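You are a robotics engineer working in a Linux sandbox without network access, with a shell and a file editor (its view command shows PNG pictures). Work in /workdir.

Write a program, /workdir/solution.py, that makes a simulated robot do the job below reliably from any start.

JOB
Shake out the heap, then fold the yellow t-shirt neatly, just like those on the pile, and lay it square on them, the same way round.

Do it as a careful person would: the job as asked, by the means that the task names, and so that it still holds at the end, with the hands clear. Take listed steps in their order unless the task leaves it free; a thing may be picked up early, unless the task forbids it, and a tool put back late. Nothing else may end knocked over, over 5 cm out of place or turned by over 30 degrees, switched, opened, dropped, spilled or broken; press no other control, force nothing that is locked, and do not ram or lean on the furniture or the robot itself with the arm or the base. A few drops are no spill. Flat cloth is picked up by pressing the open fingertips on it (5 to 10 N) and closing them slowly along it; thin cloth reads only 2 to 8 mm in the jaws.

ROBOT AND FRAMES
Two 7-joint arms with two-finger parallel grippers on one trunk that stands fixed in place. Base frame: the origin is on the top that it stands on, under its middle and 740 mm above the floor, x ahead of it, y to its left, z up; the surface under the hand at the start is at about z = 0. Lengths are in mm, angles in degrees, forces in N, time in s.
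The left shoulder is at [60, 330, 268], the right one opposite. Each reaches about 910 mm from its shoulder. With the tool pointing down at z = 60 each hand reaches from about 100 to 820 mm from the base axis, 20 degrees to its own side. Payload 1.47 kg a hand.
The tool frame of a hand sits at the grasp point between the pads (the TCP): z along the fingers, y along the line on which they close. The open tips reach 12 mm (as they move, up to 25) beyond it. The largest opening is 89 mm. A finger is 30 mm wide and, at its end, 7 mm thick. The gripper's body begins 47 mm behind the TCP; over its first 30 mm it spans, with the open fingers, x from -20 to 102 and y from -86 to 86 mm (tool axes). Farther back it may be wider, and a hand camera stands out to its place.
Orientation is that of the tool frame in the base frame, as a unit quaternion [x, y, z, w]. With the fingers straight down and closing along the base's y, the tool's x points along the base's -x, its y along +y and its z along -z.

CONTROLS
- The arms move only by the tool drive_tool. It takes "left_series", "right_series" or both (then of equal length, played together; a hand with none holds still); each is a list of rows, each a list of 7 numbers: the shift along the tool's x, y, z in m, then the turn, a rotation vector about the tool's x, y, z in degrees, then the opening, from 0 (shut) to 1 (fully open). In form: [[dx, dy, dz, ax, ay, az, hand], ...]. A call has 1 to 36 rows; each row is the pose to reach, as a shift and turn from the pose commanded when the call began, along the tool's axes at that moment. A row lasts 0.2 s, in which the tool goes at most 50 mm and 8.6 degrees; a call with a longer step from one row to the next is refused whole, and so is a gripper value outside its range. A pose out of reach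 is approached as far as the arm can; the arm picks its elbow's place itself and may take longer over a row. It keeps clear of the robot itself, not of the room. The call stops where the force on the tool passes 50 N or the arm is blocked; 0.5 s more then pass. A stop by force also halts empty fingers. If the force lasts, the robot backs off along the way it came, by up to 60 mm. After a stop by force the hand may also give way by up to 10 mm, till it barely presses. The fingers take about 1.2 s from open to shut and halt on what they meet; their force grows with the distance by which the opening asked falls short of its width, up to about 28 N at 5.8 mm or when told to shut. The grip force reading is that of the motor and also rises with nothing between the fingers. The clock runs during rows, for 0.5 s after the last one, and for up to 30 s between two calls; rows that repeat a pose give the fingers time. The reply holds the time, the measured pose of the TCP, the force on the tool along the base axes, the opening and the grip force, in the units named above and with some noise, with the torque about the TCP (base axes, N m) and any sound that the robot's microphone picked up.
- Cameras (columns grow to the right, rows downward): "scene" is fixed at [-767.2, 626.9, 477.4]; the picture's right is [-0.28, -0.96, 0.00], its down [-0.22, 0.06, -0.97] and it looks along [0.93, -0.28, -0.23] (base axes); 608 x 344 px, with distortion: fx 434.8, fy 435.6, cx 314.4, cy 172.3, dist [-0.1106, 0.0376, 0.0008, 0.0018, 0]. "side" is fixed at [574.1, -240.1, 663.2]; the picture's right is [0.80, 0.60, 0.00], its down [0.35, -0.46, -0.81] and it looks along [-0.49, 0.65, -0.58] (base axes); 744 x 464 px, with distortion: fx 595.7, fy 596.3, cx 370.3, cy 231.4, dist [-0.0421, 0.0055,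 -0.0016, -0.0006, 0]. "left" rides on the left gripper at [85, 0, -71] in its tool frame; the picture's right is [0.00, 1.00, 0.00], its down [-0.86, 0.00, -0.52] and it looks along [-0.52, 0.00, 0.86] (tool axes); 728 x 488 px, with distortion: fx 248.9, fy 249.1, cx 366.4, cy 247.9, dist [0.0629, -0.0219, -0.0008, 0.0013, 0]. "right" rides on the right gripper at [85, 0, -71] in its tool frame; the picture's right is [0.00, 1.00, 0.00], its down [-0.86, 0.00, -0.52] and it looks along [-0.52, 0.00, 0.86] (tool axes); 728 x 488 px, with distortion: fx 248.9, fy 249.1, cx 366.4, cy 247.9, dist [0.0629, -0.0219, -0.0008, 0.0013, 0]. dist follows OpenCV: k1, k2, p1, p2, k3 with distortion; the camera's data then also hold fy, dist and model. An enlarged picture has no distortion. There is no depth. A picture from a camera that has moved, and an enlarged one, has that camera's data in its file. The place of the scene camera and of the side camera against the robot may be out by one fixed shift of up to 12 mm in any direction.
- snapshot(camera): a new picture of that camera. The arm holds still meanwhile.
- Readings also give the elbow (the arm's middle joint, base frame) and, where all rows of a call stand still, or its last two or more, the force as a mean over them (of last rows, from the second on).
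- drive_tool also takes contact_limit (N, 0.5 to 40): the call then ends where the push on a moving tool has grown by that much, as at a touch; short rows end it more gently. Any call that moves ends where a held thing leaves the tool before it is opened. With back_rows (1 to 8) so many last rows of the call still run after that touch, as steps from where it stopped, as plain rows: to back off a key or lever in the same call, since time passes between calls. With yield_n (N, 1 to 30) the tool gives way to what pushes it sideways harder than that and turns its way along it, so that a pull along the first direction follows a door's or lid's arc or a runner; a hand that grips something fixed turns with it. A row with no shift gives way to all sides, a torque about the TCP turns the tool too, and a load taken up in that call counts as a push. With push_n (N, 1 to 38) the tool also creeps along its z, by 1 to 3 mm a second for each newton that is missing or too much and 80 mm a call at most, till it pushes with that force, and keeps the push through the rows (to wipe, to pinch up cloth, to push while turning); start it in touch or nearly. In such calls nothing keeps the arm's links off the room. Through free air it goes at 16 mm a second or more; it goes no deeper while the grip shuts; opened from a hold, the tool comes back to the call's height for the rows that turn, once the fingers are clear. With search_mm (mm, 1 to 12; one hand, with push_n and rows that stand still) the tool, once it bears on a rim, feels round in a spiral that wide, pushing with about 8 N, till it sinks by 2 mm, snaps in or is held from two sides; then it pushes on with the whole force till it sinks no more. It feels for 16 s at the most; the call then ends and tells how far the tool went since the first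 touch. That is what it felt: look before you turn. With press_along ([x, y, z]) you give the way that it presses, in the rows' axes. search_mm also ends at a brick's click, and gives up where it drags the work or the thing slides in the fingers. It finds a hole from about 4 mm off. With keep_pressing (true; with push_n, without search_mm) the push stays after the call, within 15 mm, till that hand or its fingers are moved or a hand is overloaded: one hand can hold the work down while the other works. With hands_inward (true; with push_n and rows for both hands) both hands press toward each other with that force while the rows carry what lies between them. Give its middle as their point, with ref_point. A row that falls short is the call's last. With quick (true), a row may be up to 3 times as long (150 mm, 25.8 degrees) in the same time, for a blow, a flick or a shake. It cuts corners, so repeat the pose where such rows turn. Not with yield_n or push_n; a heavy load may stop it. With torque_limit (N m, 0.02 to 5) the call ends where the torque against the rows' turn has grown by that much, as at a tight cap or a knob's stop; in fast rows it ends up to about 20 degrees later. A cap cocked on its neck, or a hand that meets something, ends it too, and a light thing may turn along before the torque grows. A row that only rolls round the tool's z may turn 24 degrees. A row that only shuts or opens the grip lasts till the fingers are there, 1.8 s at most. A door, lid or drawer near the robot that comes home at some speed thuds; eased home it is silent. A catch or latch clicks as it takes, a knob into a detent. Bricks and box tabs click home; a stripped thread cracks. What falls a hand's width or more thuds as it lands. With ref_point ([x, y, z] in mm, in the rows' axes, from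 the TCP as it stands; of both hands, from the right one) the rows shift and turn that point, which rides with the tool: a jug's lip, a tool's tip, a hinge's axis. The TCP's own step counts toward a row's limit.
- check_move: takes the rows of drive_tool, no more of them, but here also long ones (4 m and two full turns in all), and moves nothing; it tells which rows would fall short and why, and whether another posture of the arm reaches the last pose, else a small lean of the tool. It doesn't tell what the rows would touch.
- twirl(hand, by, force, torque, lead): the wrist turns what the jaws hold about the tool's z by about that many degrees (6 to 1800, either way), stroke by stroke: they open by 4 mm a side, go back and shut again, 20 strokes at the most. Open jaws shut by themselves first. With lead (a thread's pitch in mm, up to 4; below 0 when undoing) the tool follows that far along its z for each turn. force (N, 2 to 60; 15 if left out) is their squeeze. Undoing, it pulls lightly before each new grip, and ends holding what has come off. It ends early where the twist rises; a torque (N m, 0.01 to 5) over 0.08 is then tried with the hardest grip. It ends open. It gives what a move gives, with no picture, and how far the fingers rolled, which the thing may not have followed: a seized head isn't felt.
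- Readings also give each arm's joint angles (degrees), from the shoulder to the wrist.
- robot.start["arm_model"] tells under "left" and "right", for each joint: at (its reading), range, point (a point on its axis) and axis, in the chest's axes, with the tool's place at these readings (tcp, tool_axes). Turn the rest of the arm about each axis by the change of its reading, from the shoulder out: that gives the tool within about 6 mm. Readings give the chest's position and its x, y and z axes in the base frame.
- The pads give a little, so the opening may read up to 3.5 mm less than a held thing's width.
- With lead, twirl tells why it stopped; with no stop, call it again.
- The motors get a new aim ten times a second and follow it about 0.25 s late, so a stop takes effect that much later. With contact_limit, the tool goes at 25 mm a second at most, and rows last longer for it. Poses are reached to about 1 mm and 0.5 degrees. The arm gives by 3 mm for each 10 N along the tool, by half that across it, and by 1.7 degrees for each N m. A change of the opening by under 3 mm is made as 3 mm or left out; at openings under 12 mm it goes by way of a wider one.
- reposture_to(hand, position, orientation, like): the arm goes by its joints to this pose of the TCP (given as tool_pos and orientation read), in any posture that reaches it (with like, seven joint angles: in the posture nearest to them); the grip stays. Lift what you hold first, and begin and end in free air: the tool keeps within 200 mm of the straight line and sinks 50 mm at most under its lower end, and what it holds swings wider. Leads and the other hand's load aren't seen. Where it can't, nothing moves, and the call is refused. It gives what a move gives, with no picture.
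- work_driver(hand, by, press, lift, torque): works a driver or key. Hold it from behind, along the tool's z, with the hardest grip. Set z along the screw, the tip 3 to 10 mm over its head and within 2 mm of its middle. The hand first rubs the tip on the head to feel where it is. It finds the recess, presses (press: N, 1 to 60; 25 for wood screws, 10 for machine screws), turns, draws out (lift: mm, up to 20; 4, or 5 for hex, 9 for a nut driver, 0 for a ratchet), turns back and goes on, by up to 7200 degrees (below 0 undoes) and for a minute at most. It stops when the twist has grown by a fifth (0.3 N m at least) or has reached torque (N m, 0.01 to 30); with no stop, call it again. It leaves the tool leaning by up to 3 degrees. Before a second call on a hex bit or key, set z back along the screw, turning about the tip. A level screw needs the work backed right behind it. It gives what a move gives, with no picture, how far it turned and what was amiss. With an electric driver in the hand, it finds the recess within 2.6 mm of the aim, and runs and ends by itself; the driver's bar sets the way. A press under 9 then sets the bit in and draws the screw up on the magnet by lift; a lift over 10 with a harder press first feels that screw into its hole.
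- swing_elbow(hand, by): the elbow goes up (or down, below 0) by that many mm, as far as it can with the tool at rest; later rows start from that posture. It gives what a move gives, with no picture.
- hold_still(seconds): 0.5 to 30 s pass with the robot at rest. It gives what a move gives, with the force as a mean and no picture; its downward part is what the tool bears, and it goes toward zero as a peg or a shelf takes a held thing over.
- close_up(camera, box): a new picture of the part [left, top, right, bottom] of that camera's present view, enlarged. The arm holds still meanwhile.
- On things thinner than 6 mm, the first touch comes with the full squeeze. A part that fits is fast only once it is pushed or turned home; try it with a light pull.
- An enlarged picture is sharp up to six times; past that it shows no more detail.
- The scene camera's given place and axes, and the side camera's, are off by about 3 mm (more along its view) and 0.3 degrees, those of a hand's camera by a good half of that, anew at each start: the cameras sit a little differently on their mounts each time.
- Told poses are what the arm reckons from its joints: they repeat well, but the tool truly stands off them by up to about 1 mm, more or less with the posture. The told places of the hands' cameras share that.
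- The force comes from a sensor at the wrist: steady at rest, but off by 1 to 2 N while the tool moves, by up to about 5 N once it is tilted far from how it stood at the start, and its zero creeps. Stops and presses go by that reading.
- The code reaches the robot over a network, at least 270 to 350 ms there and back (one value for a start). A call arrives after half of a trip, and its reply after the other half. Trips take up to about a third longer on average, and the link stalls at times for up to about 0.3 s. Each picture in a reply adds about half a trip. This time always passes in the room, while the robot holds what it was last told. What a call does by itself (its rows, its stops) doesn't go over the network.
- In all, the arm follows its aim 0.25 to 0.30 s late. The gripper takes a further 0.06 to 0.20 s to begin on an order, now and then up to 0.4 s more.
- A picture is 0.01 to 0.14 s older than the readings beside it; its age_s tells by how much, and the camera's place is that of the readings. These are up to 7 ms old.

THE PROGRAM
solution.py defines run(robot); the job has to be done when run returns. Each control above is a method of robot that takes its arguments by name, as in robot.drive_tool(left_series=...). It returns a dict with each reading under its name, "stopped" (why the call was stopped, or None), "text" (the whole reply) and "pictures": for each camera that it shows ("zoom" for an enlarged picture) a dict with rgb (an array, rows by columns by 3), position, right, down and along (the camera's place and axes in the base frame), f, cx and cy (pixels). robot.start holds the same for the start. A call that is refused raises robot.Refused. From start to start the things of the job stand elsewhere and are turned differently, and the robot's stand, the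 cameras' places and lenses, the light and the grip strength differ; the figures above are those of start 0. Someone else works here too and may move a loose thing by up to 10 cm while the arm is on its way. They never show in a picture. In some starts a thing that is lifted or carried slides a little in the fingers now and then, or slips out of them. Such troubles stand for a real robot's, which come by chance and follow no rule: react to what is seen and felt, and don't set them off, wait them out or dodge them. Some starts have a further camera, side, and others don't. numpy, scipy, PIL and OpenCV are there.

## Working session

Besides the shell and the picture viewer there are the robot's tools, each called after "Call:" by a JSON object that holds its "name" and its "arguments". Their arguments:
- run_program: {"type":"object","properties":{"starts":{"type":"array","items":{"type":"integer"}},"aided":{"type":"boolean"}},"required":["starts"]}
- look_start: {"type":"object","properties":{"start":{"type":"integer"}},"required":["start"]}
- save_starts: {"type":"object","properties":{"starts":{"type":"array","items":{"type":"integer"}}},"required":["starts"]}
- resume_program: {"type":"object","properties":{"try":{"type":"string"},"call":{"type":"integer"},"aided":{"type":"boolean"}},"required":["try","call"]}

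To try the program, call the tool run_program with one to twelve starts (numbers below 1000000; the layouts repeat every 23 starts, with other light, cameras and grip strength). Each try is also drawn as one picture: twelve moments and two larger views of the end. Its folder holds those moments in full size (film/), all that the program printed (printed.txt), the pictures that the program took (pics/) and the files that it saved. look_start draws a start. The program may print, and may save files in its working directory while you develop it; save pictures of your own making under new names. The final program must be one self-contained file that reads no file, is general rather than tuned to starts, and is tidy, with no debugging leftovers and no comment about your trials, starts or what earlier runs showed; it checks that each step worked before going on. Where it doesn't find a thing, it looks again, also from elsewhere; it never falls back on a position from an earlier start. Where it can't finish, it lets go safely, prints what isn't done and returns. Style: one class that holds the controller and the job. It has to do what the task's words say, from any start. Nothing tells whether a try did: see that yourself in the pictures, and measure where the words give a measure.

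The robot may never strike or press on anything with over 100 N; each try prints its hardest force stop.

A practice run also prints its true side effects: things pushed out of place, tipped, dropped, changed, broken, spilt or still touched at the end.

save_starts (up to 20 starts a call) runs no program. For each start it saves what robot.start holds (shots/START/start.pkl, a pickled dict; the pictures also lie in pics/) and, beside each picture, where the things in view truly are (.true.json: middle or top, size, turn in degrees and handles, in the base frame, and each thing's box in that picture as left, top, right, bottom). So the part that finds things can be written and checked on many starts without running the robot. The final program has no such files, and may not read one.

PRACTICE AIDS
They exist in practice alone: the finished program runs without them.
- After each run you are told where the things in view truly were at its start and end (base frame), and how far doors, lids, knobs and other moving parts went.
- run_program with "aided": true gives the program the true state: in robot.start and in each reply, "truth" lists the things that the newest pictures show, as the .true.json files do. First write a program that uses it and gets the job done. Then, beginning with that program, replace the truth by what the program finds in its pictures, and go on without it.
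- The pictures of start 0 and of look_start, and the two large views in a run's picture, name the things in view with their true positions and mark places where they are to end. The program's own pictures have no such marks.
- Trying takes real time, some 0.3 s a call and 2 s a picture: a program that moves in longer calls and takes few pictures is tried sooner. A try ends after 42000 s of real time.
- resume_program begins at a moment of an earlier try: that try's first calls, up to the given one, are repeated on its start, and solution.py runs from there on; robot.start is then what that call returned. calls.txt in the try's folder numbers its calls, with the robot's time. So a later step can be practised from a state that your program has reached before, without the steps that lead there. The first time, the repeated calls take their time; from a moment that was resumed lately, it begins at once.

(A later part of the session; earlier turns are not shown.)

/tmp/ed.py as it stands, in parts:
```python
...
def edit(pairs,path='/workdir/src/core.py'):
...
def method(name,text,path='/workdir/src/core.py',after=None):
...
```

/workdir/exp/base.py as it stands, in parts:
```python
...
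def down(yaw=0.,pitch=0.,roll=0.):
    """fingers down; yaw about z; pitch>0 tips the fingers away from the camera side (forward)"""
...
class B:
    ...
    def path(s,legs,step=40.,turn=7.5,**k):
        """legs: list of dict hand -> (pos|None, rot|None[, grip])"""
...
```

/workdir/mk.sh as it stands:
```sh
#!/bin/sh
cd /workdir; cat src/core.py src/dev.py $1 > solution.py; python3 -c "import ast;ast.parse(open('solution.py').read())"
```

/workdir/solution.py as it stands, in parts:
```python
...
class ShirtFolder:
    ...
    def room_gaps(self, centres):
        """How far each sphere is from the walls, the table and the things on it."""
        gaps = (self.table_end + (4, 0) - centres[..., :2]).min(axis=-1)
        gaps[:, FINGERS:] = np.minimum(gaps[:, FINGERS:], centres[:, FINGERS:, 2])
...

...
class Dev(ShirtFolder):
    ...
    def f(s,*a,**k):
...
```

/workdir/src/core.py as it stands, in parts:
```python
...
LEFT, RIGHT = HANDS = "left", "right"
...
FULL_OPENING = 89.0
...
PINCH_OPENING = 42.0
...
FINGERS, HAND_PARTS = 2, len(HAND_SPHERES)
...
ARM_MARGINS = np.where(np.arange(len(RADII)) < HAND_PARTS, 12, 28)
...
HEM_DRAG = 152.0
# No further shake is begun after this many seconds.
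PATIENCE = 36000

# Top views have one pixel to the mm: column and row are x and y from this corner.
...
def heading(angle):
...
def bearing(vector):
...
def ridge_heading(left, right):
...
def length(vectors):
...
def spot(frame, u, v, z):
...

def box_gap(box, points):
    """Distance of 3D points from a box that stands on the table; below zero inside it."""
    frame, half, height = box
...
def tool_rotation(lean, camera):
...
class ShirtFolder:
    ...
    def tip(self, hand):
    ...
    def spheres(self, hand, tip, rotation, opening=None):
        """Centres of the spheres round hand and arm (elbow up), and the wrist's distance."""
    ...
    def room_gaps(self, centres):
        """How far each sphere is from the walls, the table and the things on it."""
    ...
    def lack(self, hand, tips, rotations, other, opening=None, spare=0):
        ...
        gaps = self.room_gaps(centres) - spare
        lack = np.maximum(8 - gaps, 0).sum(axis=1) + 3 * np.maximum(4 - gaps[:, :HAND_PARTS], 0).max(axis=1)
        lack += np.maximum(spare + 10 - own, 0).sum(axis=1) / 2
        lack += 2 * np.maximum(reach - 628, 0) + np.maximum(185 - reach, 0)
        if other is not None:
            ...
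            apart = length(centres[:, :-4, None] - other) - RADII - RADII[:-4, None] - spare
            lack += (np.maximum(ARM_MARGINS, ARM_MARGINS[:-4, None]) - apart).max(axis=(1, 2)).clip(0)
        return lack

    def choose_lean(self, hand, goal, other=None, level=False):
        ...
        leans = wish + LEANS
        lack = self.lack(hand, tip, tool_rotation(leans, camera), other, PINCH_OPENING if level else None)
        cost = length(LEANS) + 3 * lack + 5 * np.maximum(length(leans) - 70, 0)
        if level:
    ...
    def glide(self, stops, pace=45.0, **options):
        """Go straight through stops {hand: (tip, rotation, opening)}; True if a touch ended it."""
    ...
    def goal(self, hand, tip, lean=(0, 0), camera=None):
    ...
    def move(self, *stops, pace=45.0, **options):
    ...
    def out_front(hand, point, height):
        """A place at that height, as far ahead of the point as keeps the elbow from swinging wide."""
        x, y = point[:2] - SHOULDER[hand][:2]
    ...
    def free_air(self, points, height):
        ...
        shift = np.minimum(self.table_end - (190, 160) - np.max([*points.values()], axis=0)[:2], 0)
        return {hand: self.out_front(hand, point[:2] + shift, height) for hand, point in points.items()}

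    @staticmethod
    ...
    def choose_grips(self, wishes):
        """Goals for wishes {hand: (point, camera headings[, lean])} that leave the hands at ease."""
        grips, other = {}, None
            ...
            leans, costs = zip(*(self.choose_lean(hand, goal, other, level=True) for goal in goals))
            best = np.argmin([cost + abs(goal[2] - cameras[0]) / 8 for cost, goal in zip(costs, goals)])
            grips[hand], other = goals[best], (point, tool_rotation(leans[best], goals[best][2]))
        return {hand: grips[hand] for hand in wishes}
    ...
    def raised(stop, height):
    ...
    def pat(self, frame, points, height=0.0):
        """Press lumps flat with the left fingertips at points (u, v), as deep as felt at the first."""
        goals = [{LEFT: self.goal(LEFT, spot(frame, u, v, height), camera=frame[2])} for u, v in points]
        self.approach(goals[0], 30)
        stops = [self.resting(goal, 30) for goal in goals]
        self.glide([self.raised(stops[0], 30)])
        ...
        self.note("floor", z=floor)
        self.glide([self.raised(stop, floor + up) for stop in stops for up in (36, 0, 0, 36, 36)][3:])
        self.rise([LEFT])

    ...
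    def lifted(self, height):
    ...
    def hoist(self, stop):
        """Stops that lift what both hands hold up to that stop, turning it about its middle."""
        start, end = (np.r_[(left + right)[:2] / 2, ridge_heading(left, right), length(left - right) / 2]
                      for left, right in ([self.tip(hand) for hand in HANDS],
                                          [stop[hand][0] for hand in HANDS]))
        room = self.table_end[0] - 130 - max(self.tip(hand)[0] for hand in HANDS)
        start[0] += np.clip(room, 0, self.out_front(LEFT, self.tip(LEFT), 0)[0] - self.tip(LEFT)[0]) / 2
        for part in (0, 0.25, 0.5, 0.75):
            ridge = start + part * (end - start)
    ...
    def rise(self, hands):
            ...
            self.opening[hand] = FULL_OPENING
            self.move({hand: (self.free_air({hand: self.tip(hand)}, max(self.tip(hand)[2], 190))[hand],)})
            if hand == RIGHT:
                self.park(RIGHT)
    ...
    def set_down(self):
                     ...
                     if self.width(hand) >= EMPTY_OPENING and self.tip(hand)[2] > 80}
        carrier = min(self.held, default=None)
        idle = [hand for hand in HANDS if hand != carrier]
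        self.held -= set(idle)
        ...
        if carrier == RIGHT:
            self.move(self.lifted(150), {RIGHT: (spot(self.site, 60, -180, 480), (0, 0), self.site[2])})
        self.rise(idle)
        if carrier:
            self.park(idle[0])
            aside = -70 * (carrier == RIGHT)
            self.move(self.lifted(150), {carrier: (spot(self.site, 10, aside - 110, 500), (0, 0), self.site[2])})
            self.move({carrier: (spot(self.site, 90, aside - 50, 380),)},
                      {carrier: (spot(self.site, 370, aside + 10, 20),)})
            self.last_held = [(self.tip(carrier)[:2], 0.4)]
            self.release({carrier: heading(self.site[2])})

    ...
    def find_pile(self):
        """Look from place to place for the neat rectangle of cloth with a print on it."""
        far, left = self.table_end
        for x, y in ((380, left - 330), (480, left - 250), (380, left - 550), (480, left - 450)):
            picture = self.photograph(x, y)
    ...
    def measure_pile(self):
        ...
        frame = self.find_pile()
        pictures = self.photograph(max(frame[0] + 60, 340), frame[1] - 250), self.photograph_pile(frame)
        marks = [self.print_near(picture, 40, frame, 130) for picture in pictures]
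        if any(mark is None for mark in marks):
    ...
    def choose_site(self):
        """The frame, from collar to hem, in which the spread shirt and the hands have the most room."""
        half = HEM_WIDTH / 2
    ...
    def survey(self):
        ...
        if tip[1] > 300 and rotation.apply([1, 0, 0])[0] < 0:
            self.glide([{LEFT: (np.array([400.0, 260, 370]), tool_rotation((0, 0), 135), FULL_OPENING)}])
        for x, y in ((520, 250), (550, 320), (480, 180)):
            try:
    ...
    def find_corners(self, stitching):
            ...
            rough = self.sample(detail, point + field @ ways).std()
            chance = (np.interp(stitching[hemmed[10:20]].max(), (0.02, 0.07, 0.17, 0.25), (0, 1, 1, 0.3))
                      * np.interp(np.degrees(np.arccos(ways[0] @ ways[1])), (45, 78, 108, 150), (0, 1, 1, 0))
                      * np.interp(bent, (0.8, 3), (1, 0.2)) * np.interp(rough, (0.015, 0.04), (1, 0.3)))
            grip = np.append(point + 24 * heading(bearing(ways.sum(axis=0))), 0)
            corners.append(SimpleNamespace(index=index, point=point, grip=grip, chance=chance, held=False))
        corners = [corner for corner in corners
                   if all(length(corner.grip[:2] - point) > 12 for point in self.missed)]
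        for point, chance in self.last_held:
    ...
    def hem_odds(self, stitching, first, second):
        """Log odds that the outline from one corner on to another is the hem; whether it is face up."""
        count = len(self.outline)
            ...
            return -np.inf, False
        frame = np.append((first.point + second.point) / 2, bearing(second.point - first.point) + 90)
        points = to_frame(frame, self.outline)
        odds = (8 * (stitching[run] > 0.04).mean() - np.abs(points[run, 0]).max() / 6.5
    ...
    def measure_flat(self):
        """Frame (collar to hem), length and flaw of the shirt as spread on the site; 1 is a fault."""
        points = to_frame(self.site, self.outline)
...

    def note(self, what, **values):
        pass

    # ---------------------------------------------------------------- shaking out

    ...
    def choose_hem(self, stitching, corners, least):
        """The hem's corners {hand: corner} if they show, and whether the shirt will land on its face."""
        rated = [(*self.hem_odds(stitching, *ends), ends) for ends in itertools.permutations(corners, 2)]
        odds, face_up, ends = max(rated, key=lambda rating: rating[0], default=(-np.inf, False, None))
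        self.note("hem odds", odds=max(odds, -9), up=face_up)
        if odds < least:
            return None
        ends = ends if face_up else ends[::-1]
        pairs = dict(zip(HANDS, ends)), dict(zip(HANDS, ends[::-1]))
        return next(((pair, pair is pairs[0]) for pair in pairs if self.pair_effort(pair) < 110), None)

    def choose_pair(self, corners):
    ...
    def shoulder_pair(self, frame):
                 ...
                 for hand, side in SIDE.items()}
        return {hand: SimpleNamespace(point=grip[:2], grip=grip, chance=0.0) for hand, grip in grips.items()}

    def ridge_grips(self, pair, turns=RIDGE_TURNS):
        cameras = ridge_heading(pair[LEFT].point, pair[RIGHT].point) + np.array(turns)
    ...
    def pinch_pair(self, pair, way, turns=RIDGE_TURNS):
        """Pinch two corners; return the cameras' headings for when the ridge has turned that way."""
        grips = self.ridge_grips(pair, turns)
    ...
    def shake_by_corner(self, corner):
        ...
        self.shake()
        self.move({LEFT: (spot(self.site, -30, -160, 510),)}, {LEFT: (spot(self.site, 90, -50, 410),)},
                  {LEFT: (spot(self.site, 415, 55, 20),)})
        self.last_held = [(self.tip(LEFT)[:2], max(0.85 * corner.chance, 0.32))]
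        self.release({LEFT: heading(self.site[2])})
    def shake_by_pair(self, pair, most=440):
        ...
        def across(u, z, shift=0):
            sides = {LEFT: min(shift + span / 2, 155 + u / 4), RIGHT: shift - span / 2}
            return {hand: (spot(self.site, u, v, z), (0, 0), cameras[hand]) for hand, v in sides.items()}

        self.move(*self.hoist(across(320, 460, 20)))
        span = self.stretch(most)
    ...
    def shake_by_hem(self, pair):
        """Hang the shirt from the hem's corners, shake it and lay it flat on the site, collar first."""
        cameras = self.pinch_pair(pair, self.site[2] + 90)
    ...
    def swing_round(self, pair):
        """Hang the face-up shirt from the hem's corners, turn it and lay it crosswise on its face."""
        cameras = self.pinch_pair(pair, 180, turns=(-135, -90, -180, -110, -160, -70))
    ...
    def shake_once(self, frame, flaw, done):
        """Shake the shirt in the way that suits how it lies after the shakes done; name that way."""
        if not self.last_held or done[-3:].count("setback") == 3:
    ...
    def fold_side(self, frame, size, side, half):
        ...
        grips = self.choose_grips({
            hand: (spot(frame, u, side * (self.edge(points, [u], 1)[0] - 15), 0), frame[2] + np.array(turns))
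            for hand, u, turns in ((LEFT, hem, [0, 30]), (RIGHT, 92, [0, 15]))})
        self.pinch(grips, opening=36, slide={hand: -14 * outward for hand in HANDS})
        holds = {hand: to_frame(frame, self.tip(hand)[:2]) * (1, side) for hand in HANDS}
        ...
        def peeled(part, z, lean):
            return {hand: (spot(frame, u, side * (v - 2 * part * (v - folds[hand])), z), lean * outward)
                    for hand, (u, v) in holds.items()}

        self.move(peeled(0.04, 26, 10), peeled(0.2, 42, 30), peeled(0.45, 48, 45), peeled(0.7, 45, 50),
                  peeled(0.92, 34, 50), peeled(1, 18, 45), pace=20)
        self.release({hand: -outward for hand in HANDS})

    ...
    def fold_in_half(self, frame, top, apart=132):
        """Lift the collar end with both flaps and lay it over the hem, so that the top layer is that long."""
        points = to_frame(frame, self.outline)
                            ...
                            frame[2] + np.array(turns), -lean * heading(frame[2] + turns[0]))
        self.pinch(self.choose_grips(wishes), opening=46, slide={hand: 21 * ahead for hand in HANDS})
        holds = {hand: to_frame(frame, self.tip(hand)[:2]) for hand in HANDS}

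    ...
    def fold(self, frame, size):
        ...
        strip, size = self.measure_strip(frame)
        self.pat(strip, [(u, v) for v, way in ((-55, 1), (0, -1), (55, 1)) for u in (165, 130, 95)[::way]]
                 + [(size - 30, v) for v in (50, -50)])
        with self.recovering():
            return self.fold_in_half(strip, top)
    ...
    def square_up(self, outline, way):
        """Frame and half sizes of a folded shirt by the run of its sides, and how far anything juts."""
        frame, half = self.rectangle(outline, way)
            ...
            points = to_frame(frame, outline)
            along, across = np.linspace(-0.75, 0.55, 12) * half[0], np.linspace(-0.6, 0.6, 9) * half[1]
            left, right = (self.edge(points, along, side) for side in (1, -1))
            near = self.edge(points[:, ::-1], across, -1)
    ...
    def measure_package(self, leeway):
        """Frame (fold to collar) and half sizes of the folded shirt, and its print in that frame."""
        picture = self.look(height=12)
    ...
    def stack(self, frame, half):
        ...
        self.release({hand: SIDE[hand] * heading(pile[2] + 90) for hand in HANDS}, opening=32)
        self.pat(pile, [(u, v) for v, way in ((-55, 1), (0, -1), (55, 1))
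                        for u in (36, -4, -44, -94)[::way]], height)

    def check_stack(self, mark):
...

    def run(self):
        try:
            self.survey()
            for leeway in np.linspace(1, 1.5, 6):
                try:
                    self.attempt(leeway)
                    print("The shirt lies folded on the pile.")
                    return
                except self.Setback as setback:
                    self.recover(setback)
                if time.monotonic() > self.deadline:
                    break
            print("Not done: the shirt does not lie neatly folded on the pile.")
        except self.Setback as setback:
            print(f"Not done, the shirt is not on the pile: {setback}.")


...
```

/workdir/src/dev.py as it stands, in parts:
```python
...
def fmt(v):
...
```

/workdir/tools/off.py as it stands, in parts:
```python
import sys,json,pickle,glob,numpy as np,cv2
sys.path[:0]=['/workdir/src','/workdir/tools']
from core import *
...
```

```bash
cd /workdir; cp src/core.py exp/core_v10.py; cat > /tmp/e.py <<'E'
import sys; sys.path.insert(0,'/workdir/tools')
from ed import *
edit([
("""        lack = np.maximum(8 - gaps, 0).sum(axis=1) + 3 * np.maximum(4 - gaps[:, :HAND_PARTS], 0).max(axis=1)
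""","""        lack = np.maximum(8 - gaps, 0).sum(axis=1)
        lack += 3 * np.maximum(4 - gaps[:, :HAND_PARTS], 0).max(axis=1)
"""),
("""            lack += (np.maximum(ARM_MARGINS, ARM_MARGINS[:-4, None]) - apart).max(axis=(1, 2)).clip(0)
""","""            margins = np.maximum(ARM_MARGINS, ARM_MARGINS[:-4, None])
            lack += np.maximum(margins - apart, 0).max(axis=(1, 2))
"""),
("""        lack = self.lack(hand, tip, tool_rotation(leans, camera), other, PINCH_OPENING if level else None)
""","""        opening = PINCH_OPENING if level else None
        lack = self.lack(hand, tip, tool_rotation(leans, camera), other, opening)
"""),
('"""A place at that height, as far ahead of the point as keeps the elbow from swinging wide."""','"""A place at that height, as far ahead of the point as keeps the elbow in."""'),
("""        return {hand: self.out_front(hand, point[:2] + shift, height) for hand, point in points.items()}
""","""        return {hand: self.out_front(hand, points[hand][:2] + shift, height) for hand in points}
"""),
('"""Goals for wishes {hand: (point, camera headings[, lean])} that leave the hands at ease."""','"""The easiest goals for wishes {hand: (point, camera headings[, lean])}."""'),
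("""            best = np.argmin([cost + abs(goal[2] - cameras[0]) / 8 for cost, goal in zip(costs, goals)])
""","""            best = np.argmin(costs + np.abs([goal[2] - cameras[0] for goal in goals]) / 8)
"""),
('"""Press lumps flat with the left fingertips at points (u, v), as deep as felt at the first."""','"""Press lumps flat at points (u, v), as deep as the left fingertips get at the first."""'),
("""        goals = [{LEFT: self.goal(LEFT, spot(frame, u, v, height), camera=frame[2])} for u, v in points]
""","""        goals = [{LEFT: self.goal(LEFT, spot(frame, u, v, height), camera=frame[2])}
                 for u, v in points]
"""),
("""        self.glide([self.raised(stop, floor + up) for stop in stops for up in (36, 0, 0, 36, 36)][3:])
""","""        pats = [self.raised(stop, floor + up) for stop in stops for up in (36, 0, 0, 36, 36)]
        self.glide(pats[3:])
"""),
("""        start, end = (np.r_[(left + right)[:2] / 2, ridge_heading(left, right), length(left - right) / 2]
                      for left, right in ([self.tip(hand) for hand in HANDS],
                                          [stop[hand][0] for hand in HANDS]))
        room = self.table_end[0] - 130 - max(self.tip(hand)[0] for hand in HANDS)
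        start[0] += np.clip(room, 0, self.out_front(LEFT, self.tip(LEFT), 0)[0] - self.tip(LEFT)[0]) / 2
""","""        def ridge_between(left, right):
            middle = (left + right)[:2] / 2
            return np.r_[middle, ridge_heading(left, right), length(left - right) / 2]

        left, right = (self.tip(hand) for hand in HANDS)
        start, end = ridge_between(left, right), ridge_between(stop[LEFT][0], stop[RIGHT][0])
        room = self.table_end[0] - 130 - max(left[0], right[0])
        start[0] += np.clip(room, 0, self.out_front(LEFT, left, 0)[0] - left[0]) / 2
"""),
("""            self.move({hand: (self.free_air({hand: self.tip(hand)}, max(self.tip(hand)[2], 190))[hand],)})
""","""            places = self.free_air({hand: self.tip(hand)}, max(self.tip(hand)[2], 190))
            self.move({hand: (places[hand],)})
"""),
("""        carrier = min(self.held, default=None)
""","""        carrier, site = min(self.held, default=None), self.site
"""),
("""            self.move(self.lifted(150), {RIGHT: (spot(self.site, 60, -180, 480), (0, 0), self.site[2])})
""","""            self.move(self.lifted(150), {RIGHT: (spot(site, 60, -180, 480), (0, 0), site[2])})
"""),
("""            self.move(self.lifted(150), {carrier: (spot(self.site, 10, aside - 110, 500), (0, 0), self.site[2])})
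            self.move({carrier: (spot(self.site, 90, aside - 50, 380),)},
                      {carrier: (spot(self.site, 370, aside + 10, 20),)})
""","""            self.move(self.lifted(150),
                      {carrier: (spot(site, 10, aside - 110, 500), (0, 0), site[2])})
            self.move({carrier: (spot(site, 90, aside - 50, 380),)},
                      {carrier: (spot(site, 370, aside + 10, 20),)})
"""),
("self.release({carrier: heading(self.site[2])})","self.release({carrier: heading(site[2])})"),
("""        pictures = self.photograph(max(frame[0] + 60, 340), frame[1] - 250), self.photograph_pile(frame)
""","""        pictures = (self.photograph(max(frame[0] + 60, 340), frame[1] - 250),
                    self.photograph_pile(frame))
"""),
('"""The frame, from collar to hem, in which the spread shirt and the hands have the most room."""','"""The frame (collar to hem) in which the spread shirt and the hands have most room."""'),
("""            self.glide([{LEFT: (np.array([400.0, 260, 370]), tool_rotation((0, 0), 135), FULL_OPENING)}])
""","""            # The walls are not known yet, so the hand draws in before it turns round.
            inward = np.array([400.0, 260, 370]), tool_rotation((0, 0), 135), FULL_OPENING
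            self.glide([{LEFT: inward}])
"""),
("""            chance = (np.interp(stitching[hemmed[10:20]].max(), (0.02, 0.07, 0.17, 0.25), (0, 1, 1, 0.3))
                      * np.interp(np.degrees(np.arccos(ways[0] @ ways[1])), (45, 78, 108, 150), (0, 1, 1, 0))
                      * np.interp(bent, (0.8, 3), (1, 0.2)) * np.interp(rough, (0.015, 0.04), (1, 0.3)))
""","""            seam, angle = stitching[hemmed[10:20]].max(), np.degrees(np.arccos(ways[0] @ ways[1]))
            chance = (np.interp(seam, (0.02, 0.07, 0.17, 0.25), (0, 1, 1, 0.3))
                      * np.interp(angle, (45, 78, 108, 150), (0, 1, 1, 0))
                      * np.interp(bent, (0.8, 3), (1, 0.2))
                      * np.interp(rough, (0.015, 0.04), (1, 0.3)))
"""),
("""            corners.append(SimpleNamespace(index=index, point=point, grip=grip, chance=chance, held=False))
""","""            corners.append(
                SimpleNamespace(index=index, point=point, grip=grip, chance=chance, held=False))
"""),
('"""Log odds that the outline from one corner on to another is the hem; whether it is face up."""','"""Log odds that the outline between two corners is the hem, and whether it is face up."""'),
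("""        frame = np.append((first.point + second.point) / 2, bearing(second.point - first.point) + 90)
""","""        middle = (first.point + second.point) / 2
        frame = np.append(middle, bearing(second.point - first.point) + 90)
"""),
('"""Frame (collar to hem), length and flaw of the shirt as spread on the site; 1 is a fault."""','"""Frame (collar to hem), length and flaw of the spread shirt; a flaw of 1 is too much."""'),
('''"""The hem's corners {hand: corner} if they show, and whether the shirt will land on its face."""''','''"""The hem's corners {hand: corner} if they show, and whether it will land face down."""'''),
("""        rated = [(*self.hem_odds(stitching, *ends), ends) for ends in itertools.permutations(corners, 2)]
        odds, face_up, ends = max(rated, key=lambda rating: rating[0], default=(-np.inf, False, None))
""","""        rated = [(*self.hem_odds(stitching, *ends), ends)
                 for ends in itertools.permutations(corners, 2)]
        odds, face_up, ends = max(rated, key=lambda hem: hem[0], default=(-np.inf, False, None))
"""),
("""        pairs = dict(zip(HANDS, ends)), dict(zip(HANDS, ends[::-1]))
        return next(((pair, pair is pairs[0]) for pair in pairs if self.pair_effort(pair) < 110), None)
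""","""        choices = (dict(zip(HANDS, ends)), True), (dict(zip(HANDS, ends[::-1])), False)
        return next((choice for choice in choices if self.pair_effort(choice[0]) < 110), None)
"""),
("""        return {hand: SimpleNamespace(point=grip[:2], grip=grip, chance=0.0) for hand, grip in grips.items()}
""","""        return {hand: SimpleNamespace(point=grip[:2], grip=grip, chance=0.0)
                for hand, grip in grips.items()}
"""),
('''"""Pinch two corners; return the cameras' headings for when the ridge has turned that way."""''','''"""Pinch two corners; return the cameras' headings for a ridge that runs that way."""'''),
("""        self.move({LEFT: (spot(self.site, -30, -160, 510),)}, {LEFT: (spot(self.site, 90, -50, 410),)},
                  {LEFT: (spot(self.site, 415, 55, 20),)})
""","""        self.move(*({LEFT: (spot(self.site, *place),)}
                    for place in ((-30, -160, 510), (90, -50, 410), (415, 55, 20))))
"""),
("""            return {hand: (spot(self.site, u, v, z), (0, 0), cameras[hand]) for hand, v in sides.items()}
""","""            return {hand: (spot(self.site, u, v, z), (0, 0), cameras[hand])
                    for hand, v in sides.items()}
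"""),
('''"""Hang the shirt from the hem's corners, shake it and lay it flat on the site, collar first."""''','''"""Hang the shirt from the hem's corners, shake it and lay it flat, collar first."""'''),
('''"""Hang the face-up shirt from the hem's corners, turn it and lay it crosswise on its face."""''','''"""Hang the face-up shirt from its hem, turn it and lay it crosswise on its face."""'''),
('"""Shake the shirt in the way that suits how it lies after the shakes done; name that way."""','"""Shake the shirt as suits how it lies after the shakes done; name the way chosen."""'),
("""            hand: (spot(frame, u, side * (self.edge(points, [u], 1)[0] - 15), 0), frame[2] + np.array(turns))
""","""            hand: (spot(frame, u, side * (self.edge(points, [u], 1)[0] - 15), 0),
                   frame[2] + np.array(turns))
"""),
("""            return {hand: (spot(frame, u, side * (v - 2 * part * (v - folds[hand])), z), lean * outward)
                    for hand, (u, v) in holds.items()}
""","""            return {hand: (spot(frame, u, side * (v - 2 * part * (v - folds[hand])), z),
                           lean * outward) for hand, (u, v) in holds.items()}
"""),
("""        self.move(peeled(0.04, 26, 10), peeled(0.2, 42, 30), peeled(0.45, 48, 45), peeled(0.7, 45, 50),
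                  peeled(0.92, 34, 50), peeled(1, 18, 45), pace=20)
""","""        self.move(peeled(0.04, 26, 10), peeled(0.2, 42, 30), peeled(0.45, 48, 45),
                  peeled(0.7, 45, 50), peeled(0.92, 34, 50), peeled(1, 18, 45), pace=20)
"""),
('"""Lift the collar end with both flaps and lay it over the hem, so that the top layer is that long."""','"""Lay the collar end with both flaps over the hem, as a top layer of that length."""'),
("""        self.pinch(self.choose_grips(wishes), opening=46, slide={hand: 21 * ahead for hand in HANDS})
""","""        self.pinch(self.choose_grips(wishes), opening=46, slide=dict.fromkeys(HANDS, 21 * ahead))
"""),
("slide={hand: -14 * outward for hand in HANDS})","slide=dict.fromkeys(HANDS, -14 * outward))"),
("""        self.pat(strip, [(u, v) for v, way in ((-55, 1), (0, -1), (55, 1)) for u in (165, 130, 95)[::way]]
                 + [(size - 30, v) for v in (50, -50)])
""","""        self.pat(strip, zigzag((165, 130, 95), (-52, 0, 52)) + zigzag([size - 30], (50, -50)))
"""),
("""        self.pat(pile, [(u, v) for v, way in ((-55, 1), (0, -1), (55, 1))
                        for u in (36, -4, -44, -94)[::way]], height)
""","""        self.pat(pile, zigzag((36, -4, -44, -94), (-52, 0, 52)), height)
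"""),
("""def box_gap(box, points):
""","""def zigzag(along, across):
    return [(u, v) for lane, v in enumerate(across) for u in along[::(-1)**lane]]


def box_gap(box, points):
"""),
('"""Frame and half sizes of a folded shirt by the run of its sides, and how far anything juts."""','"""Frame and half sizes of a folded shirt by its sides, and how far anything juts."""'),
("""            along, across = np.linspace(-0.75, 0.55, 12) * half[0], np.linspace(-0.6, 0.6, 9) * half[1]
""","""            along = np.linspace(-0.75, 0.55, 12) * half[0]
            across = np.linspace(-0.6, 0.6, 9) * half[1]
"""),
('"""Frame (fold to collar) and half sizes of the folded shirt, and its print in that frame."""','"""Frame (fold to collar) and half sizes of the folded shirt, and its print within it."""'),
("""# No further shake is begun after this many seconds.
PATIENCE = 36000
""","""# The job is begun anew so many times at most, and no shake after so many seconds.
ATTEMPTS, PATIENCE = 8, 36000
"""),
])
method('run','''
    def run(self):
        try:
            self.survey()
            for leeway in np.linspace(1, 1.5, ATTEMPTS):
                with self.recovering():
                    self.attempt(leeway)
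                    print("The shirt lies folded on the pile.")
                    return
                # The shirt is only taken off the pile while there is time to put it back.
                if time.monotonic() > self.deadline - self.on_pile * PATIENCE / 5:
                    break
        except self.Setback as setback:
            print(f"Setback: {setback}.")
        print("Not done: the shirt does not lie neatly folded on the pile.")
''')
E
python3 /tmp/e.py; awk 'length>100{print NR": "$0}' src/core.py; tail -40 src/core.py; cat tools/off.py | head -30
```

```text
    # ---------------------------------------------------------------- the job

    def take_back(self):
        """Lift a shirt that went on the pile badly off it again."""
        pile, _, height = self.pile
        if not self.find_shirt(self.photograph(*self.lookout()), 4):
            self.shake_heap(spot(pile, 0, -20, height))
        self.on_pile = False

    def attempt(self, leeway):
        if self.on_pile:
            self.take_back()
        self.fold(*self.spread())
        for _ in range(3):
            frame, half, mark = self.measure_package(leeway)
            with self.recovering():
                self.stack(frame, half)
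            if self.on_pile:
                return self.check_stack(mark)
        raise self.Setback("the folded shirt could not be picked up")

    def run(self):
        try:
            self.survey()
            for leeway in np.linspace(1, 1.5, ATTEMPTS):
                with self.recovering():
                    self.attempt(leeway)
                    print("The shirt lies folded on the pile.")
                    return
                # The shirt is only taken off the pile while there is time to put it back.
                if time.monotonic() > self.deadline - self.on_pile * PATIENCE / 5:
                    break
        except self.Setback as setback:
            print(f"Setback: {setback}.")
        print("Not done: the shirt does not lie neatly folded on the pile.")


def run(robot):
    ShirtFolder(robot).run()
import sys,json,pickle,glob,numpy as np,cv2
sys.path[:0]=['/workdir/src','/workdir/tools']
from core import *
import core
class Dummy:
    class Refused(Exception): pass
    def __init__(s,n=7): s.start=pickle.load(open(f'/workdir/shots/{n}/start.pkl','rb'))
def pic(path):
    c=json.load(open(path[:-4]+'.json')); c['rgb']=cv2.imread(path)[:,:,::-1].copy(); return ShirtFolder.balance(c)
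def fmt(v): return str(np.round(np.array(v,float)).astype(int).tolist()).replace(' ','')
def fromlook(path,cls=ShirtFolder,height=4):
    p=pickle.load(open(path,'rb')); f=cls(Dummy()); f.pile,f.site,f.obstacles,f.table_end,f.pile_print=p['pile'],p['site'],p['obst'],p['end'],p['pp']
    f.photograph=lambda *a,**k: f.balance(p); f.note=lambda w,**v: print('  ',w,{k:fmt(a) for k,a in v.items()}); f.picture=f.look(height); return f
```

```bash
cd /workdir; cat > clean.sh <<'E'
#!/bin/sh
cd /workdir; python3 - <<'P'
import re,ast
s=open('src/core.py').read()
s=s.replace("    def note(self, what, **values):\n        pass\n\n","")
s=re.sub(r'^ +self\.note\(.*\)\n','',s,flags=re.M)
assert 'note' not in s; t=ast.parse(s); open('solution.py','w').write(s)
names={n.id for n in ast.walk(t) if isinstance(n,ast.Name) and isinstance(n.ctx,ast.Load)}|{n.attr for n in ast.walk(t) if isinstance(n,ast.Attribute) and isinstance(n.ctx,ast.Load)}
for n in ast.walk(t):
    if isinstance(n,ast.FunctionDef):
        if n.name not in names and not n.name.startswith('__'): print('unused',n.name)
        ld={m.id for m in ast.walk(n) if isinstance(m,ast.Name) and isinstance(m.ctx,ast.Load)}
        for v in ({m.id for m in ast.walk(n) if isinstance(m,ast.Name)}|{a.arg for a in n.args.args})-ld-{'_'}: print('unused',n.name,v)
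    if isinstance(n,(ast.Name,ast.Attribute)) and isinstance(n.ctx,ast.Store) and (getattr(n,'id',None) or n.attr) not in names|{'_'}: print('never read',getattr(n,'id',None) or n.attr)
    if isinstance(n,ast.alias) and (n.asname or n.name) not in names: print('import',n.name)
print(s.count('\n'),'lines, longest',max(map(len,s.split('\n'))))
P
E
chmod +x clean.sh; ./clean.sh
cat > tools/regress.py <<'E'
import sys,importlib.util; sys.path.insert(0,"/workdir/tools")
import replay; from replay import *
def mod(p):
    sp=importlib.util.spec_from_file_location('m',p); m=importlib.util.module_from_spec(sp); sp.loader.exec_module(m); return m.ShirtFolder
A,B=mod(sys.argv[1]),mod(sys.argv[2]); n=bad=0; kinds={}
for d in sys.argv[3].split(','):
    L=open(f'/workdir/runs/{d}/log.txt').read()
    for m in re.finditer(r'# look (v\d+)_look(?:(?!# look).)*?# >> (\w+)',L,re.S):
        out=[]
        for C in (A,B):
            replay.ShirtFolder=C; f,rec=situation(f'{d}/{m[1]}'); r=None
            try:
                fr,size,flaw=f.measure_flat()
                if m[2].startswith(('shake','swing')): r=f.shake_once(fr,flaw,[None,None,'corners'])
                elif m[2]=='fold_side': f.fold_side(fr,size,1,85)
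                elif m[2]=='pat': f.fold_in_half(f.measure_strip(f.site)[0],225)
                elif m[2]=='stack': f.pat=lambda *a:None; f.stack(*f.measure_package(9)[:2])
                else: f.held={LEFT}; f.state=f.robot.st=dict(f.robot.st,left_gripper_width=4); f.set_down()
            except C.Setback as e: r=str(e)
            out.append((r,np.array([[*x[h]['tip'],x[h]['lean']] for x in rec for h in HANDS])))
        n+=1; kinds[out[1][0] or m[2]]=kinds.get(out[1][0] or m[2],0)+1
        if out[0][0]!=out[1][0] or out[0][1].shape!=out[1][1].shape or not np.allclose(out[0][1],out[1][1],atol=1e-3): bad+=1; print('differs',d,m[1],m[2],out[0][0],out[1][0])
print(n,bad,kinds)
E
(time python3 tools/regress.py exp/core_v10.py solution.py 049_start242,049_start232) 2>&1 | tail -8 & python3 tools/regress.py exp/core_v10.py solution.py 049_start247 | tail; wait
```

```text
unused find_pile far
never read far
1349 lines, longest 100
24 0 {'heap': 1, 'corners': 9, 'hem': 4, 'swing': 2, 'no room for the right arm': 1, 'fold_side': 4, 'pat': 2, 'stack': 1}
41 0 {'heap': 2, 'set_down': 4, 'corners': 17, 'hem': 7, 'fold_side': 6, 'pat': 3, 'stack': 1, 'swing': 1}

real	2m5.406s
user	1m53.232s
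sys	0m0.647s
```

```bash
cd /workdir; cat > /tmp/e.py <<'E'
import sys; sys.path.insert(0,'/workdir/tools')
from ed import *
edit([("        far, left = self.table_end\n","        left = self.table_end[1]\n")])
E
python3 /tmp/e.py; grep -n "no room" -B14 runs/049_start247/log.txt | cut -c1-200; grep -n "met something" -B9 runs/049_start249/log.txt | cut -c1-260; grep -n "cannot turn" -B4 runs/049_start242/log.txt | head -6 | cut -c1-200
```

```text
155-[123 339s r5203] # flat frame=[192,283,18] length=366.8 size=1.9 hem=0.6 sides=1.6 neck=1.8 collar=0.0 skew=2.1 slope=0.6 sleeves=1.9 creases=0.9
156-[123 339s r5203] # corners [381,56]1.00 [414,138]0.57 [593,293]0.21 [453,529]0.10 hem=
157-[123 339s r5203] # hem odds odds=6.3 up=0.0
158-[123 339s r5203] # >> shake_by_hem 
159-[123 339s r5204] # pinch g={l:([488,528,0] [0,0] 114.4) r:([570,299,0] [0,0] 69.4)}
160-[124 343s r5206]   l[441,528,190]t0 F0 w88.8 r[351,-300,301]t0 F1 w88.8 [-24,-6,-3,127,0,60,87] [6,-37,0,134,0,83,6] repos  
161-[125 346s r5209]   l[442,528,190]t0 F0 w88.8 r[523,299,190]t22 F0 w88.8 [-24,-6,-3,127,0,60,87] [50,50,4,53,1,55,-17] repos  
162-[126 349s r5211]   l[487,528,95]t0 F0 w35.6 r[570,300,96]t25 F0 w36.0 [-23,9,-2,126,0,46,89] [50,61,3,52,-1,43,-18] drive  
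163-[127 354s r5267]   l[487,528,8]t0 F0 w35.6 r[569,299,12]t27 F1 w36.0 [-26,20,1,128,-1,32,90] [45,68,9,53,2,34,-25] drive contact_limit 
164-[128 357s r5334]   l[490,529,6]t0 F9 w2.0 r[572,305,11]t27 F8 w3.6 [-26,20,1,128,-1,31,90] [45,70,9,49,3,35,-25] drive push_n 
165-[129 362s r5458]   l[282,384,480]t10 F1 w2.0 r[356,159,478]t16 F0 w3.6 [-21,-27,4,93,2,123,91] [50,17,7,54,6,95,-5] drive  
166-[130 364s r5500]   l[277,401,481]t10 F1 w2.0 r[362,142,478]t16 F1 w3.6 [-21,-26,2,93,0,123,89] [48,14,7,58,7,94,-7] drive contact_limit 
167-[131 366s r5555]   l[277,401,480]t10 F1 w2.0 r[362,142,478]t16 F1 w3.6 [-22,-27,2,94,1,123,88] [47,14,8,58,7,94,-7] drive quick 
168-[132 372s r5692]   l[514,478,61]t0 F1 w2.0 r[599,220,61]t18 F1 w3.6 [-23,14,5,125,-1,41,91] [43,57,4,60,1,45,-20] drive  
169:[132 372s r5692] # setback no room for the right arm 
155-[124 330s r5086] # flat frame=[219,76,8] length=432.9 size=0.7 hem=0.1 sides=0.3 neck=0.6 collar=0.1 skew=0.2 slope=0.3 sleeves=0.9 creases=1.4
156-[124 330s r5086] # corners [674,-14]0.44* [624,284]1.00* hem=
157-[124 330s r5086] # hem odds odds=12.1 up=1.0
158-[124 330s r5086] # >> swing_round 
159-[124 330s r5086] # pinch g={l:([608,266,0] [0,0] -35.5) r:([655,0,0] [0,0] -80.5)}
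160-[125 334s r5088]   l[483,266,190]t0 F1 w88.9 r[351,-300,299]t0 F0 w88.9 [9,-7,0,127,0,60,-27] [6,-37,0,134,0,83,6] repos  
161-[126 337s r5091]   l[483,266,190]t0 F1 w88.9 r[531,1,190]t0 F0 w88.9 [9,-7,0,127,0,60,-27] [34,21,1,92,-1,67,116] repos  
162-[127 339s r5093]   l[608,266,94]t0 F1 w36.5 r[653,1,94]t0 F5 w35.7 [8,22,-1,106,1,51,-29] [29,49,0,62,1,68,109] drive  
163-[128 341s r5094]   l[608,266,93]t0 F1 w36.5 r[653,2,92]t0 F4 w35.7 [8,22,-1,107,1,51,-29] [30,49,-1,63,1,68,109] drive contact_limit stopped in row 1 (right hand): the force on the tool changed by as much as was asked; the 
164:[128 341s r5094] # setback a hand met something on its way down 
25-[25 53s r720] # look v03_look area=42.3 print=0.0
26-[25 53s r720] # flat frame=[196,39,11] length=240.7 size=7.0 hem=5.9 sides=1.6 neck=0.1 collar=0.1 skew=30.2 slope=44.3 sleeves=3.7 creases=1.4
27-[25 53s r720] # corners [368,-21]1.00 [457,13]0.91 [439,159]0.34 [355,164]0.19 [163,-29]0.33* hem=
28-[25 53s r720] # hem odds odds=-5.1 up=0.0
29:[25 53s r721] # setback the left hand cannot turn that far 
--
```

```bash
cd /workdir; python3 - <<'E'
import cv2,numpy as np,glob,re
d='runs/049_start249/'
ims=[cv2.imread(d+'pics/000_scene.png'),cv2.imread(d+'v09_look.jpg')]
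ims=[cv2.resize(i,None,fx=480/i.shape[0],fy=480/i.shape[0]) for i in ims]
cv2.imwrite('viz/a.jpg',np.hstack(ims))
o=[]
for d in sorted(glob.glob('runs/04[2-9]_start*')):
    for l in open(d+'/log.txt'):
        m=re.search(r'survey end=\[(\d+)',l)
        if m: end=int(m[1])
        m=re.search(r'l(\[[-\d,]+\])t(\d+) F(\d+) w([\d.]+) r(\[[-\d,]+\])t(\d+) F(\d+) w([\d.]+) (\S+) (\S+) (.*)',l)
        if m:
            for h,k in (('l',1),('r',5)):
                p=eval(m[k])
                if p[0]>640 and int(m[k+1])<6 and 'push' not in m[11]: o.append((p[0],end,d[5:],h,p,m[k+1],'F'+m[k+2],m[k+3],m[9+(k>1)],m[11][:40]))
for a in sorted(o)[::-1][:22]: print(*a)
E
```

```text
658 715 046_start74 l [658, 290, 96] 5 F0 36.4 [4,27,0,100,-1,48,124] drive  
658 714 045_start18 r [658, -1, 126] 5 F1 22.0 [37,44,-12,69,8,63,-76] drive  
658 714 042_start14 r [658, 49, 125] 5 F1 22.2 [33,51,0,56,-2,69,-68] drive  
655 720 046_start72 r [655, -15, 124] 5 F1 21.6 [40,42,-17,74,11,61,-77] drive  
655 718 042_start3 r [655, 8, 125] 5 F0 22.0 [28,43,3,69,-4,63,-70] drive  
655 713 046_start78 r [655, 2, 126] 5 F1 22.0 [28,42,3,70,-4,62,-70] drive  
654 720 049_start249 r [654, 0, 93] 0 F0 30.0 [29,50,-1,62,1,69,109] drive  
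654 718 045_start21 r [654, 14, 125] 5 F0 22.0 [31,44,0,68,-2,63,-70] drive  
654 714 045_start18 r [654, 12, 126] 5 F1 21.6 [38,44,-12,69,7,63,-75] drive  
654 714 042_start14 r [654, 62, 123] 5 F1 22.2 [38,53,-9,53,6,70,-71] drive  
654 713 046_start78 r [654, 3, 126] 5 F1 22.3 [27,43,4,70,-4,63,-70] drive  
653 720 049_start249 r [653, 2, 92] 0 F4 35.7 [30,49,-1,63,1,68,109] drive contact_limit stopped in row 1 (ri
653 720 049_start249 r [653, 1, 94] 0 F5 35.7 [29,49,0,62,1,68,109] drive  
653 720 049_start249 r [653, 0, 163] 0 F1 30.0 [29,48,-1,54,1,78,109] drive  
653 720 046_start72 r [653, 3, 126] 5 F0 22.1 [30,42,0,71,-2,62,-69] drive  
653 714 045_start18 r [653, 13, 125] 5 F1 22.0 [32,44,-2,68,0,63,-71] drive  
653 714 042_start19 r [653, 4, 123] 5 F1 21.7 [31,42,-2,71,-1,62,-70] drive  
653 712 046_start88 r [653, 3, 125] 5 F1 22.0 [30,42,-1,71,-1,62,-70] drive  
652 720 046_start72 r [652, 8, 125] 5 F1 21.6 [31,43,0,69,-2,64,-69] drive  
652 720 046_start72 r [652, 2, 125] 5 F0 21.6 [37,42,-11,71,6,62,-74] drive  
652 720 046_start72 r [652, 2, 124] 5 F1 22.4 [30,42,-1,72,-1,62,-70] drive  
652 718 048_start133 l [652, 236, 96] 0 F0 35.6 [10,31,-1,93,1,56,74] drive  
```

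View /workdir/viz/a.jpg

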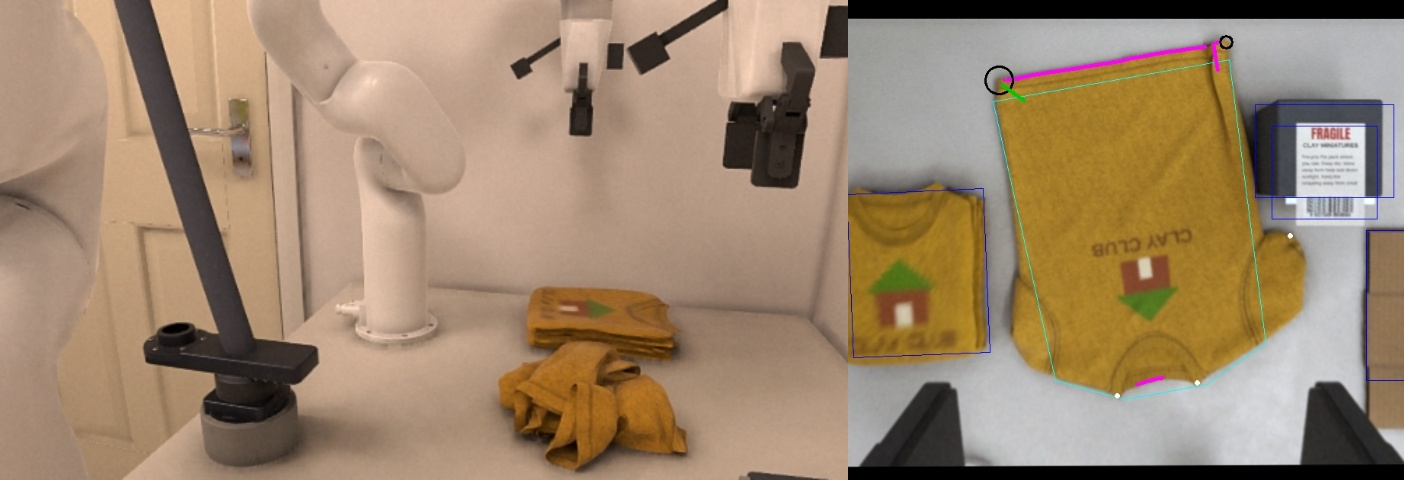

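```bash
cd /workdir; grep -ho "survey end=\[[0-9]*" runs/04[5-9]_start*/log.txt | sort | uniq -c | tr '\n' ' '; echo; grep -h "survey end" runs/049_start247/log.txt | cut -c1-250; cat > /tmp/d.py <<'E'
import sys; sys.path.insert(0,"/workdir/tools")
from replay import *
g=ShirtFolder.guard
def guard(s,rows):
    try: g(s,rows)
    except s.Setback as e:
        print(e)
        for r in rows:
            c,re_=s.spheres(RIGHT,*r[RIGHT][:2]); gp=s.room_gaps(c)[0]; z=r[RIGHT][1].apply([0,0,1]); print(fmt(r[RIGHT][0]),round(np.degrees(np.arccos(-z[2]))),round(bearing(z)),s.aim[RIGHT][1],fmt(gp[:12]),fmt(re_))
ShirtFolder.guard=guard
f,rec=situation('049_start247/v09'); fr,size,flaw=f.measure_flat(); print(f.shake_once(fr,flaw,[None,None,'corners']))
E
python3 /tmp/d.py
```

```text
      1 survey end=[708       2 survey end=[712       4 survey end=[713       7 survey end=[714       8 survey end=[715       6 survey end=[716       7 survey end=[717       7 survey end=[718       2 survey end=[719       5 survey end=[720       1 survey end=[725       1 survey end=[731       1 survey end=[819 
[10 17s r21] # survey end=[713,730] pile=([327,576,10] [108,90] 30.6) mark=[304,573,12] site=[225,240,18] obst=([527,81,0] [61,74] 78.0) ([499,81,0] [61,52] 78.0) ([328,-190,0] [98,198] 8.0)
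no room for the right arm
[606,220,55] 21 35 63.0 [47,49,38,48,77,41,67,38,70,101,127,140] [609]
[612,222,47] 26 20 63.0 [50,53,37,47,83,29,54,34,62,90,123,162] [605]
[618,224,40] 32 11 63.0 [54,57,36,49,89,17,40,30,54,78,108,144] [604]
[623,226,32] 39 4 63.0 [58,60,36,54,94,5,25,29,46,65,91,124] [605]
[629,228,25] 45 0 63.0 [62,64,39,39,85,-2,12,30,41,54,74,105] [610]
[635,230,17] 53 -4 63.0 [67,69,43,22,69,2,6,35,40,46,61,91] [618]
[641,232,10] 60 -7 63.0 [71,73,45,6,51,8,11,20,41,44,55,83] [629]
hem
```

```bash
cd /workdir; cat > /tmp/d.py <<'E'
import sys,re; sys.path.insert(0,"/workdir/tools")
from off import *
f=ShirtFolder(Dummy()); o=[]
for d in sorted(glob.glob('runs/04[2-9]_start*')):
    m=re.search(r'survey end=(\S+)',open(d+'/log.txt').read())
    if not m: continue
    p=pic(sorted(glob.glob(d+'/pics/*zoom.png'))[0])
    try: e=f.find_table_end(f.top_view(p,0))
    except Exception as x: e=[0,0]
    o.append((e[0],e[1],d[5:].replace('_start','/'),m[1]))
print(len(o)); print(' '.join(f'{a[0]:.0f}' for a in sorted(o))); print([a[2:] for a in sorted(o) if abs(eval(a[3])[0]-716)>5 or abs(a[0]-716)>5]); print(sorted(int(a[1]) for a in o))
E
python3 /tmp/d.py
```

```text
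Traceback (most recent call last):
  File "/tmp/d.py", line 7, in <module>
    p=pic(sorted(glob.glob(d+'/pics/*zoom.png'))[0])
          ~~~~~~~~~~~~~~~~~~~~~~~~~~~~~~~~~~~~~~^^^
IndexError: list index out of range
```

```bash
cd /workdir; sed -i "s/    if not m: continue/    if not m or not glob.glob(d+'\/pics\/00[0-9]_zoom.png'): continue/" /tmp/d.py; python3 /tmp/d.py; grep -l "survey end=\[\(708\|725\|731\|819\)" runs/04[5-9]_start*/log.txt; df -h /workdir | tail -1; du -sh runs
```

```text
24
708 713 713 714 715 715 715 715 716 716 716 716 716 717 717 717 717 717 718 718 718 719 720 720
[('049/238', '[708,631]')]
[529, 532, 533, 533, 533, 535, 536, 537, 537, 584, 587, 631, 632, 633, 633, 635, 636, 730, 734, 734, 736, 736, 737, 740]
runs/045_start15/log.txt
runs/045_start17/log.txt
runs/045_start9/log.txt
runs/049_start238/log.txt
/dev/vda        252G  3.8G   78G   5% /
2.2G	runs
```

```bash
cd /workdir; cat > /tmp/e.py <<'E'
import sys; sys.path.insert(0,'/workdir/tools')
from ed import *
edit([("self.table_end + (4, 0) - centres","self.table_end + (2, 0) - centres")])
E
python3 /tmp/e.py; ./clean.sh; cp solution.py exp/clean_1.py; python3 tools/fake.py 1,5,9 all | grep -c . ; python3 tools/fake.py 1,16 all | grep '!!'; python3 - <<'E'
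import sys; sys.path.insert(0,'/workdir')
import solution as s
print(s.zigzag((165,130,95),(-52,0,52))+s.zigzag([390],(50,-50)))
E
sed -n '/def fold(self/,/def square_up/p' solution.py
```

```text
1349 lines, longest 100
57
[(165, -52), (130, -52), (95, -52), (95, 0), (130, 0), (165, 0), (165, 52), (130, 52), (95, 52), (390, 50), (390, -50)]
    def fold(self, frame, size):
        """Turn both sides in, flatten the sleeves and fold the strip in half."""
        top, width = 2 * self.pile[1] + (10, -9)
        for side in (-1, 1):
            self.fold_side(frame, size, side, width / 2)
            self.check_side(frame, size, side, width / 2)
        strip, size = self.measure_strip(frame)
        self.pat(strip, zigzag((165, 130, 95), (-52, 0, 52)) + zigzag([size - 30], (50, -50)))
        with self.recovering():
            return self.fold_in_half(strip, top)
        for side in (-1, 1):
            self.check_side(frame, size, side, width / 2)
        self.fold_in_half(self.measure_strip(frame)[0], top, apart=146)

    # ---------------------------------------------------------------- stacking

    def square_up(self, outline, way):
```

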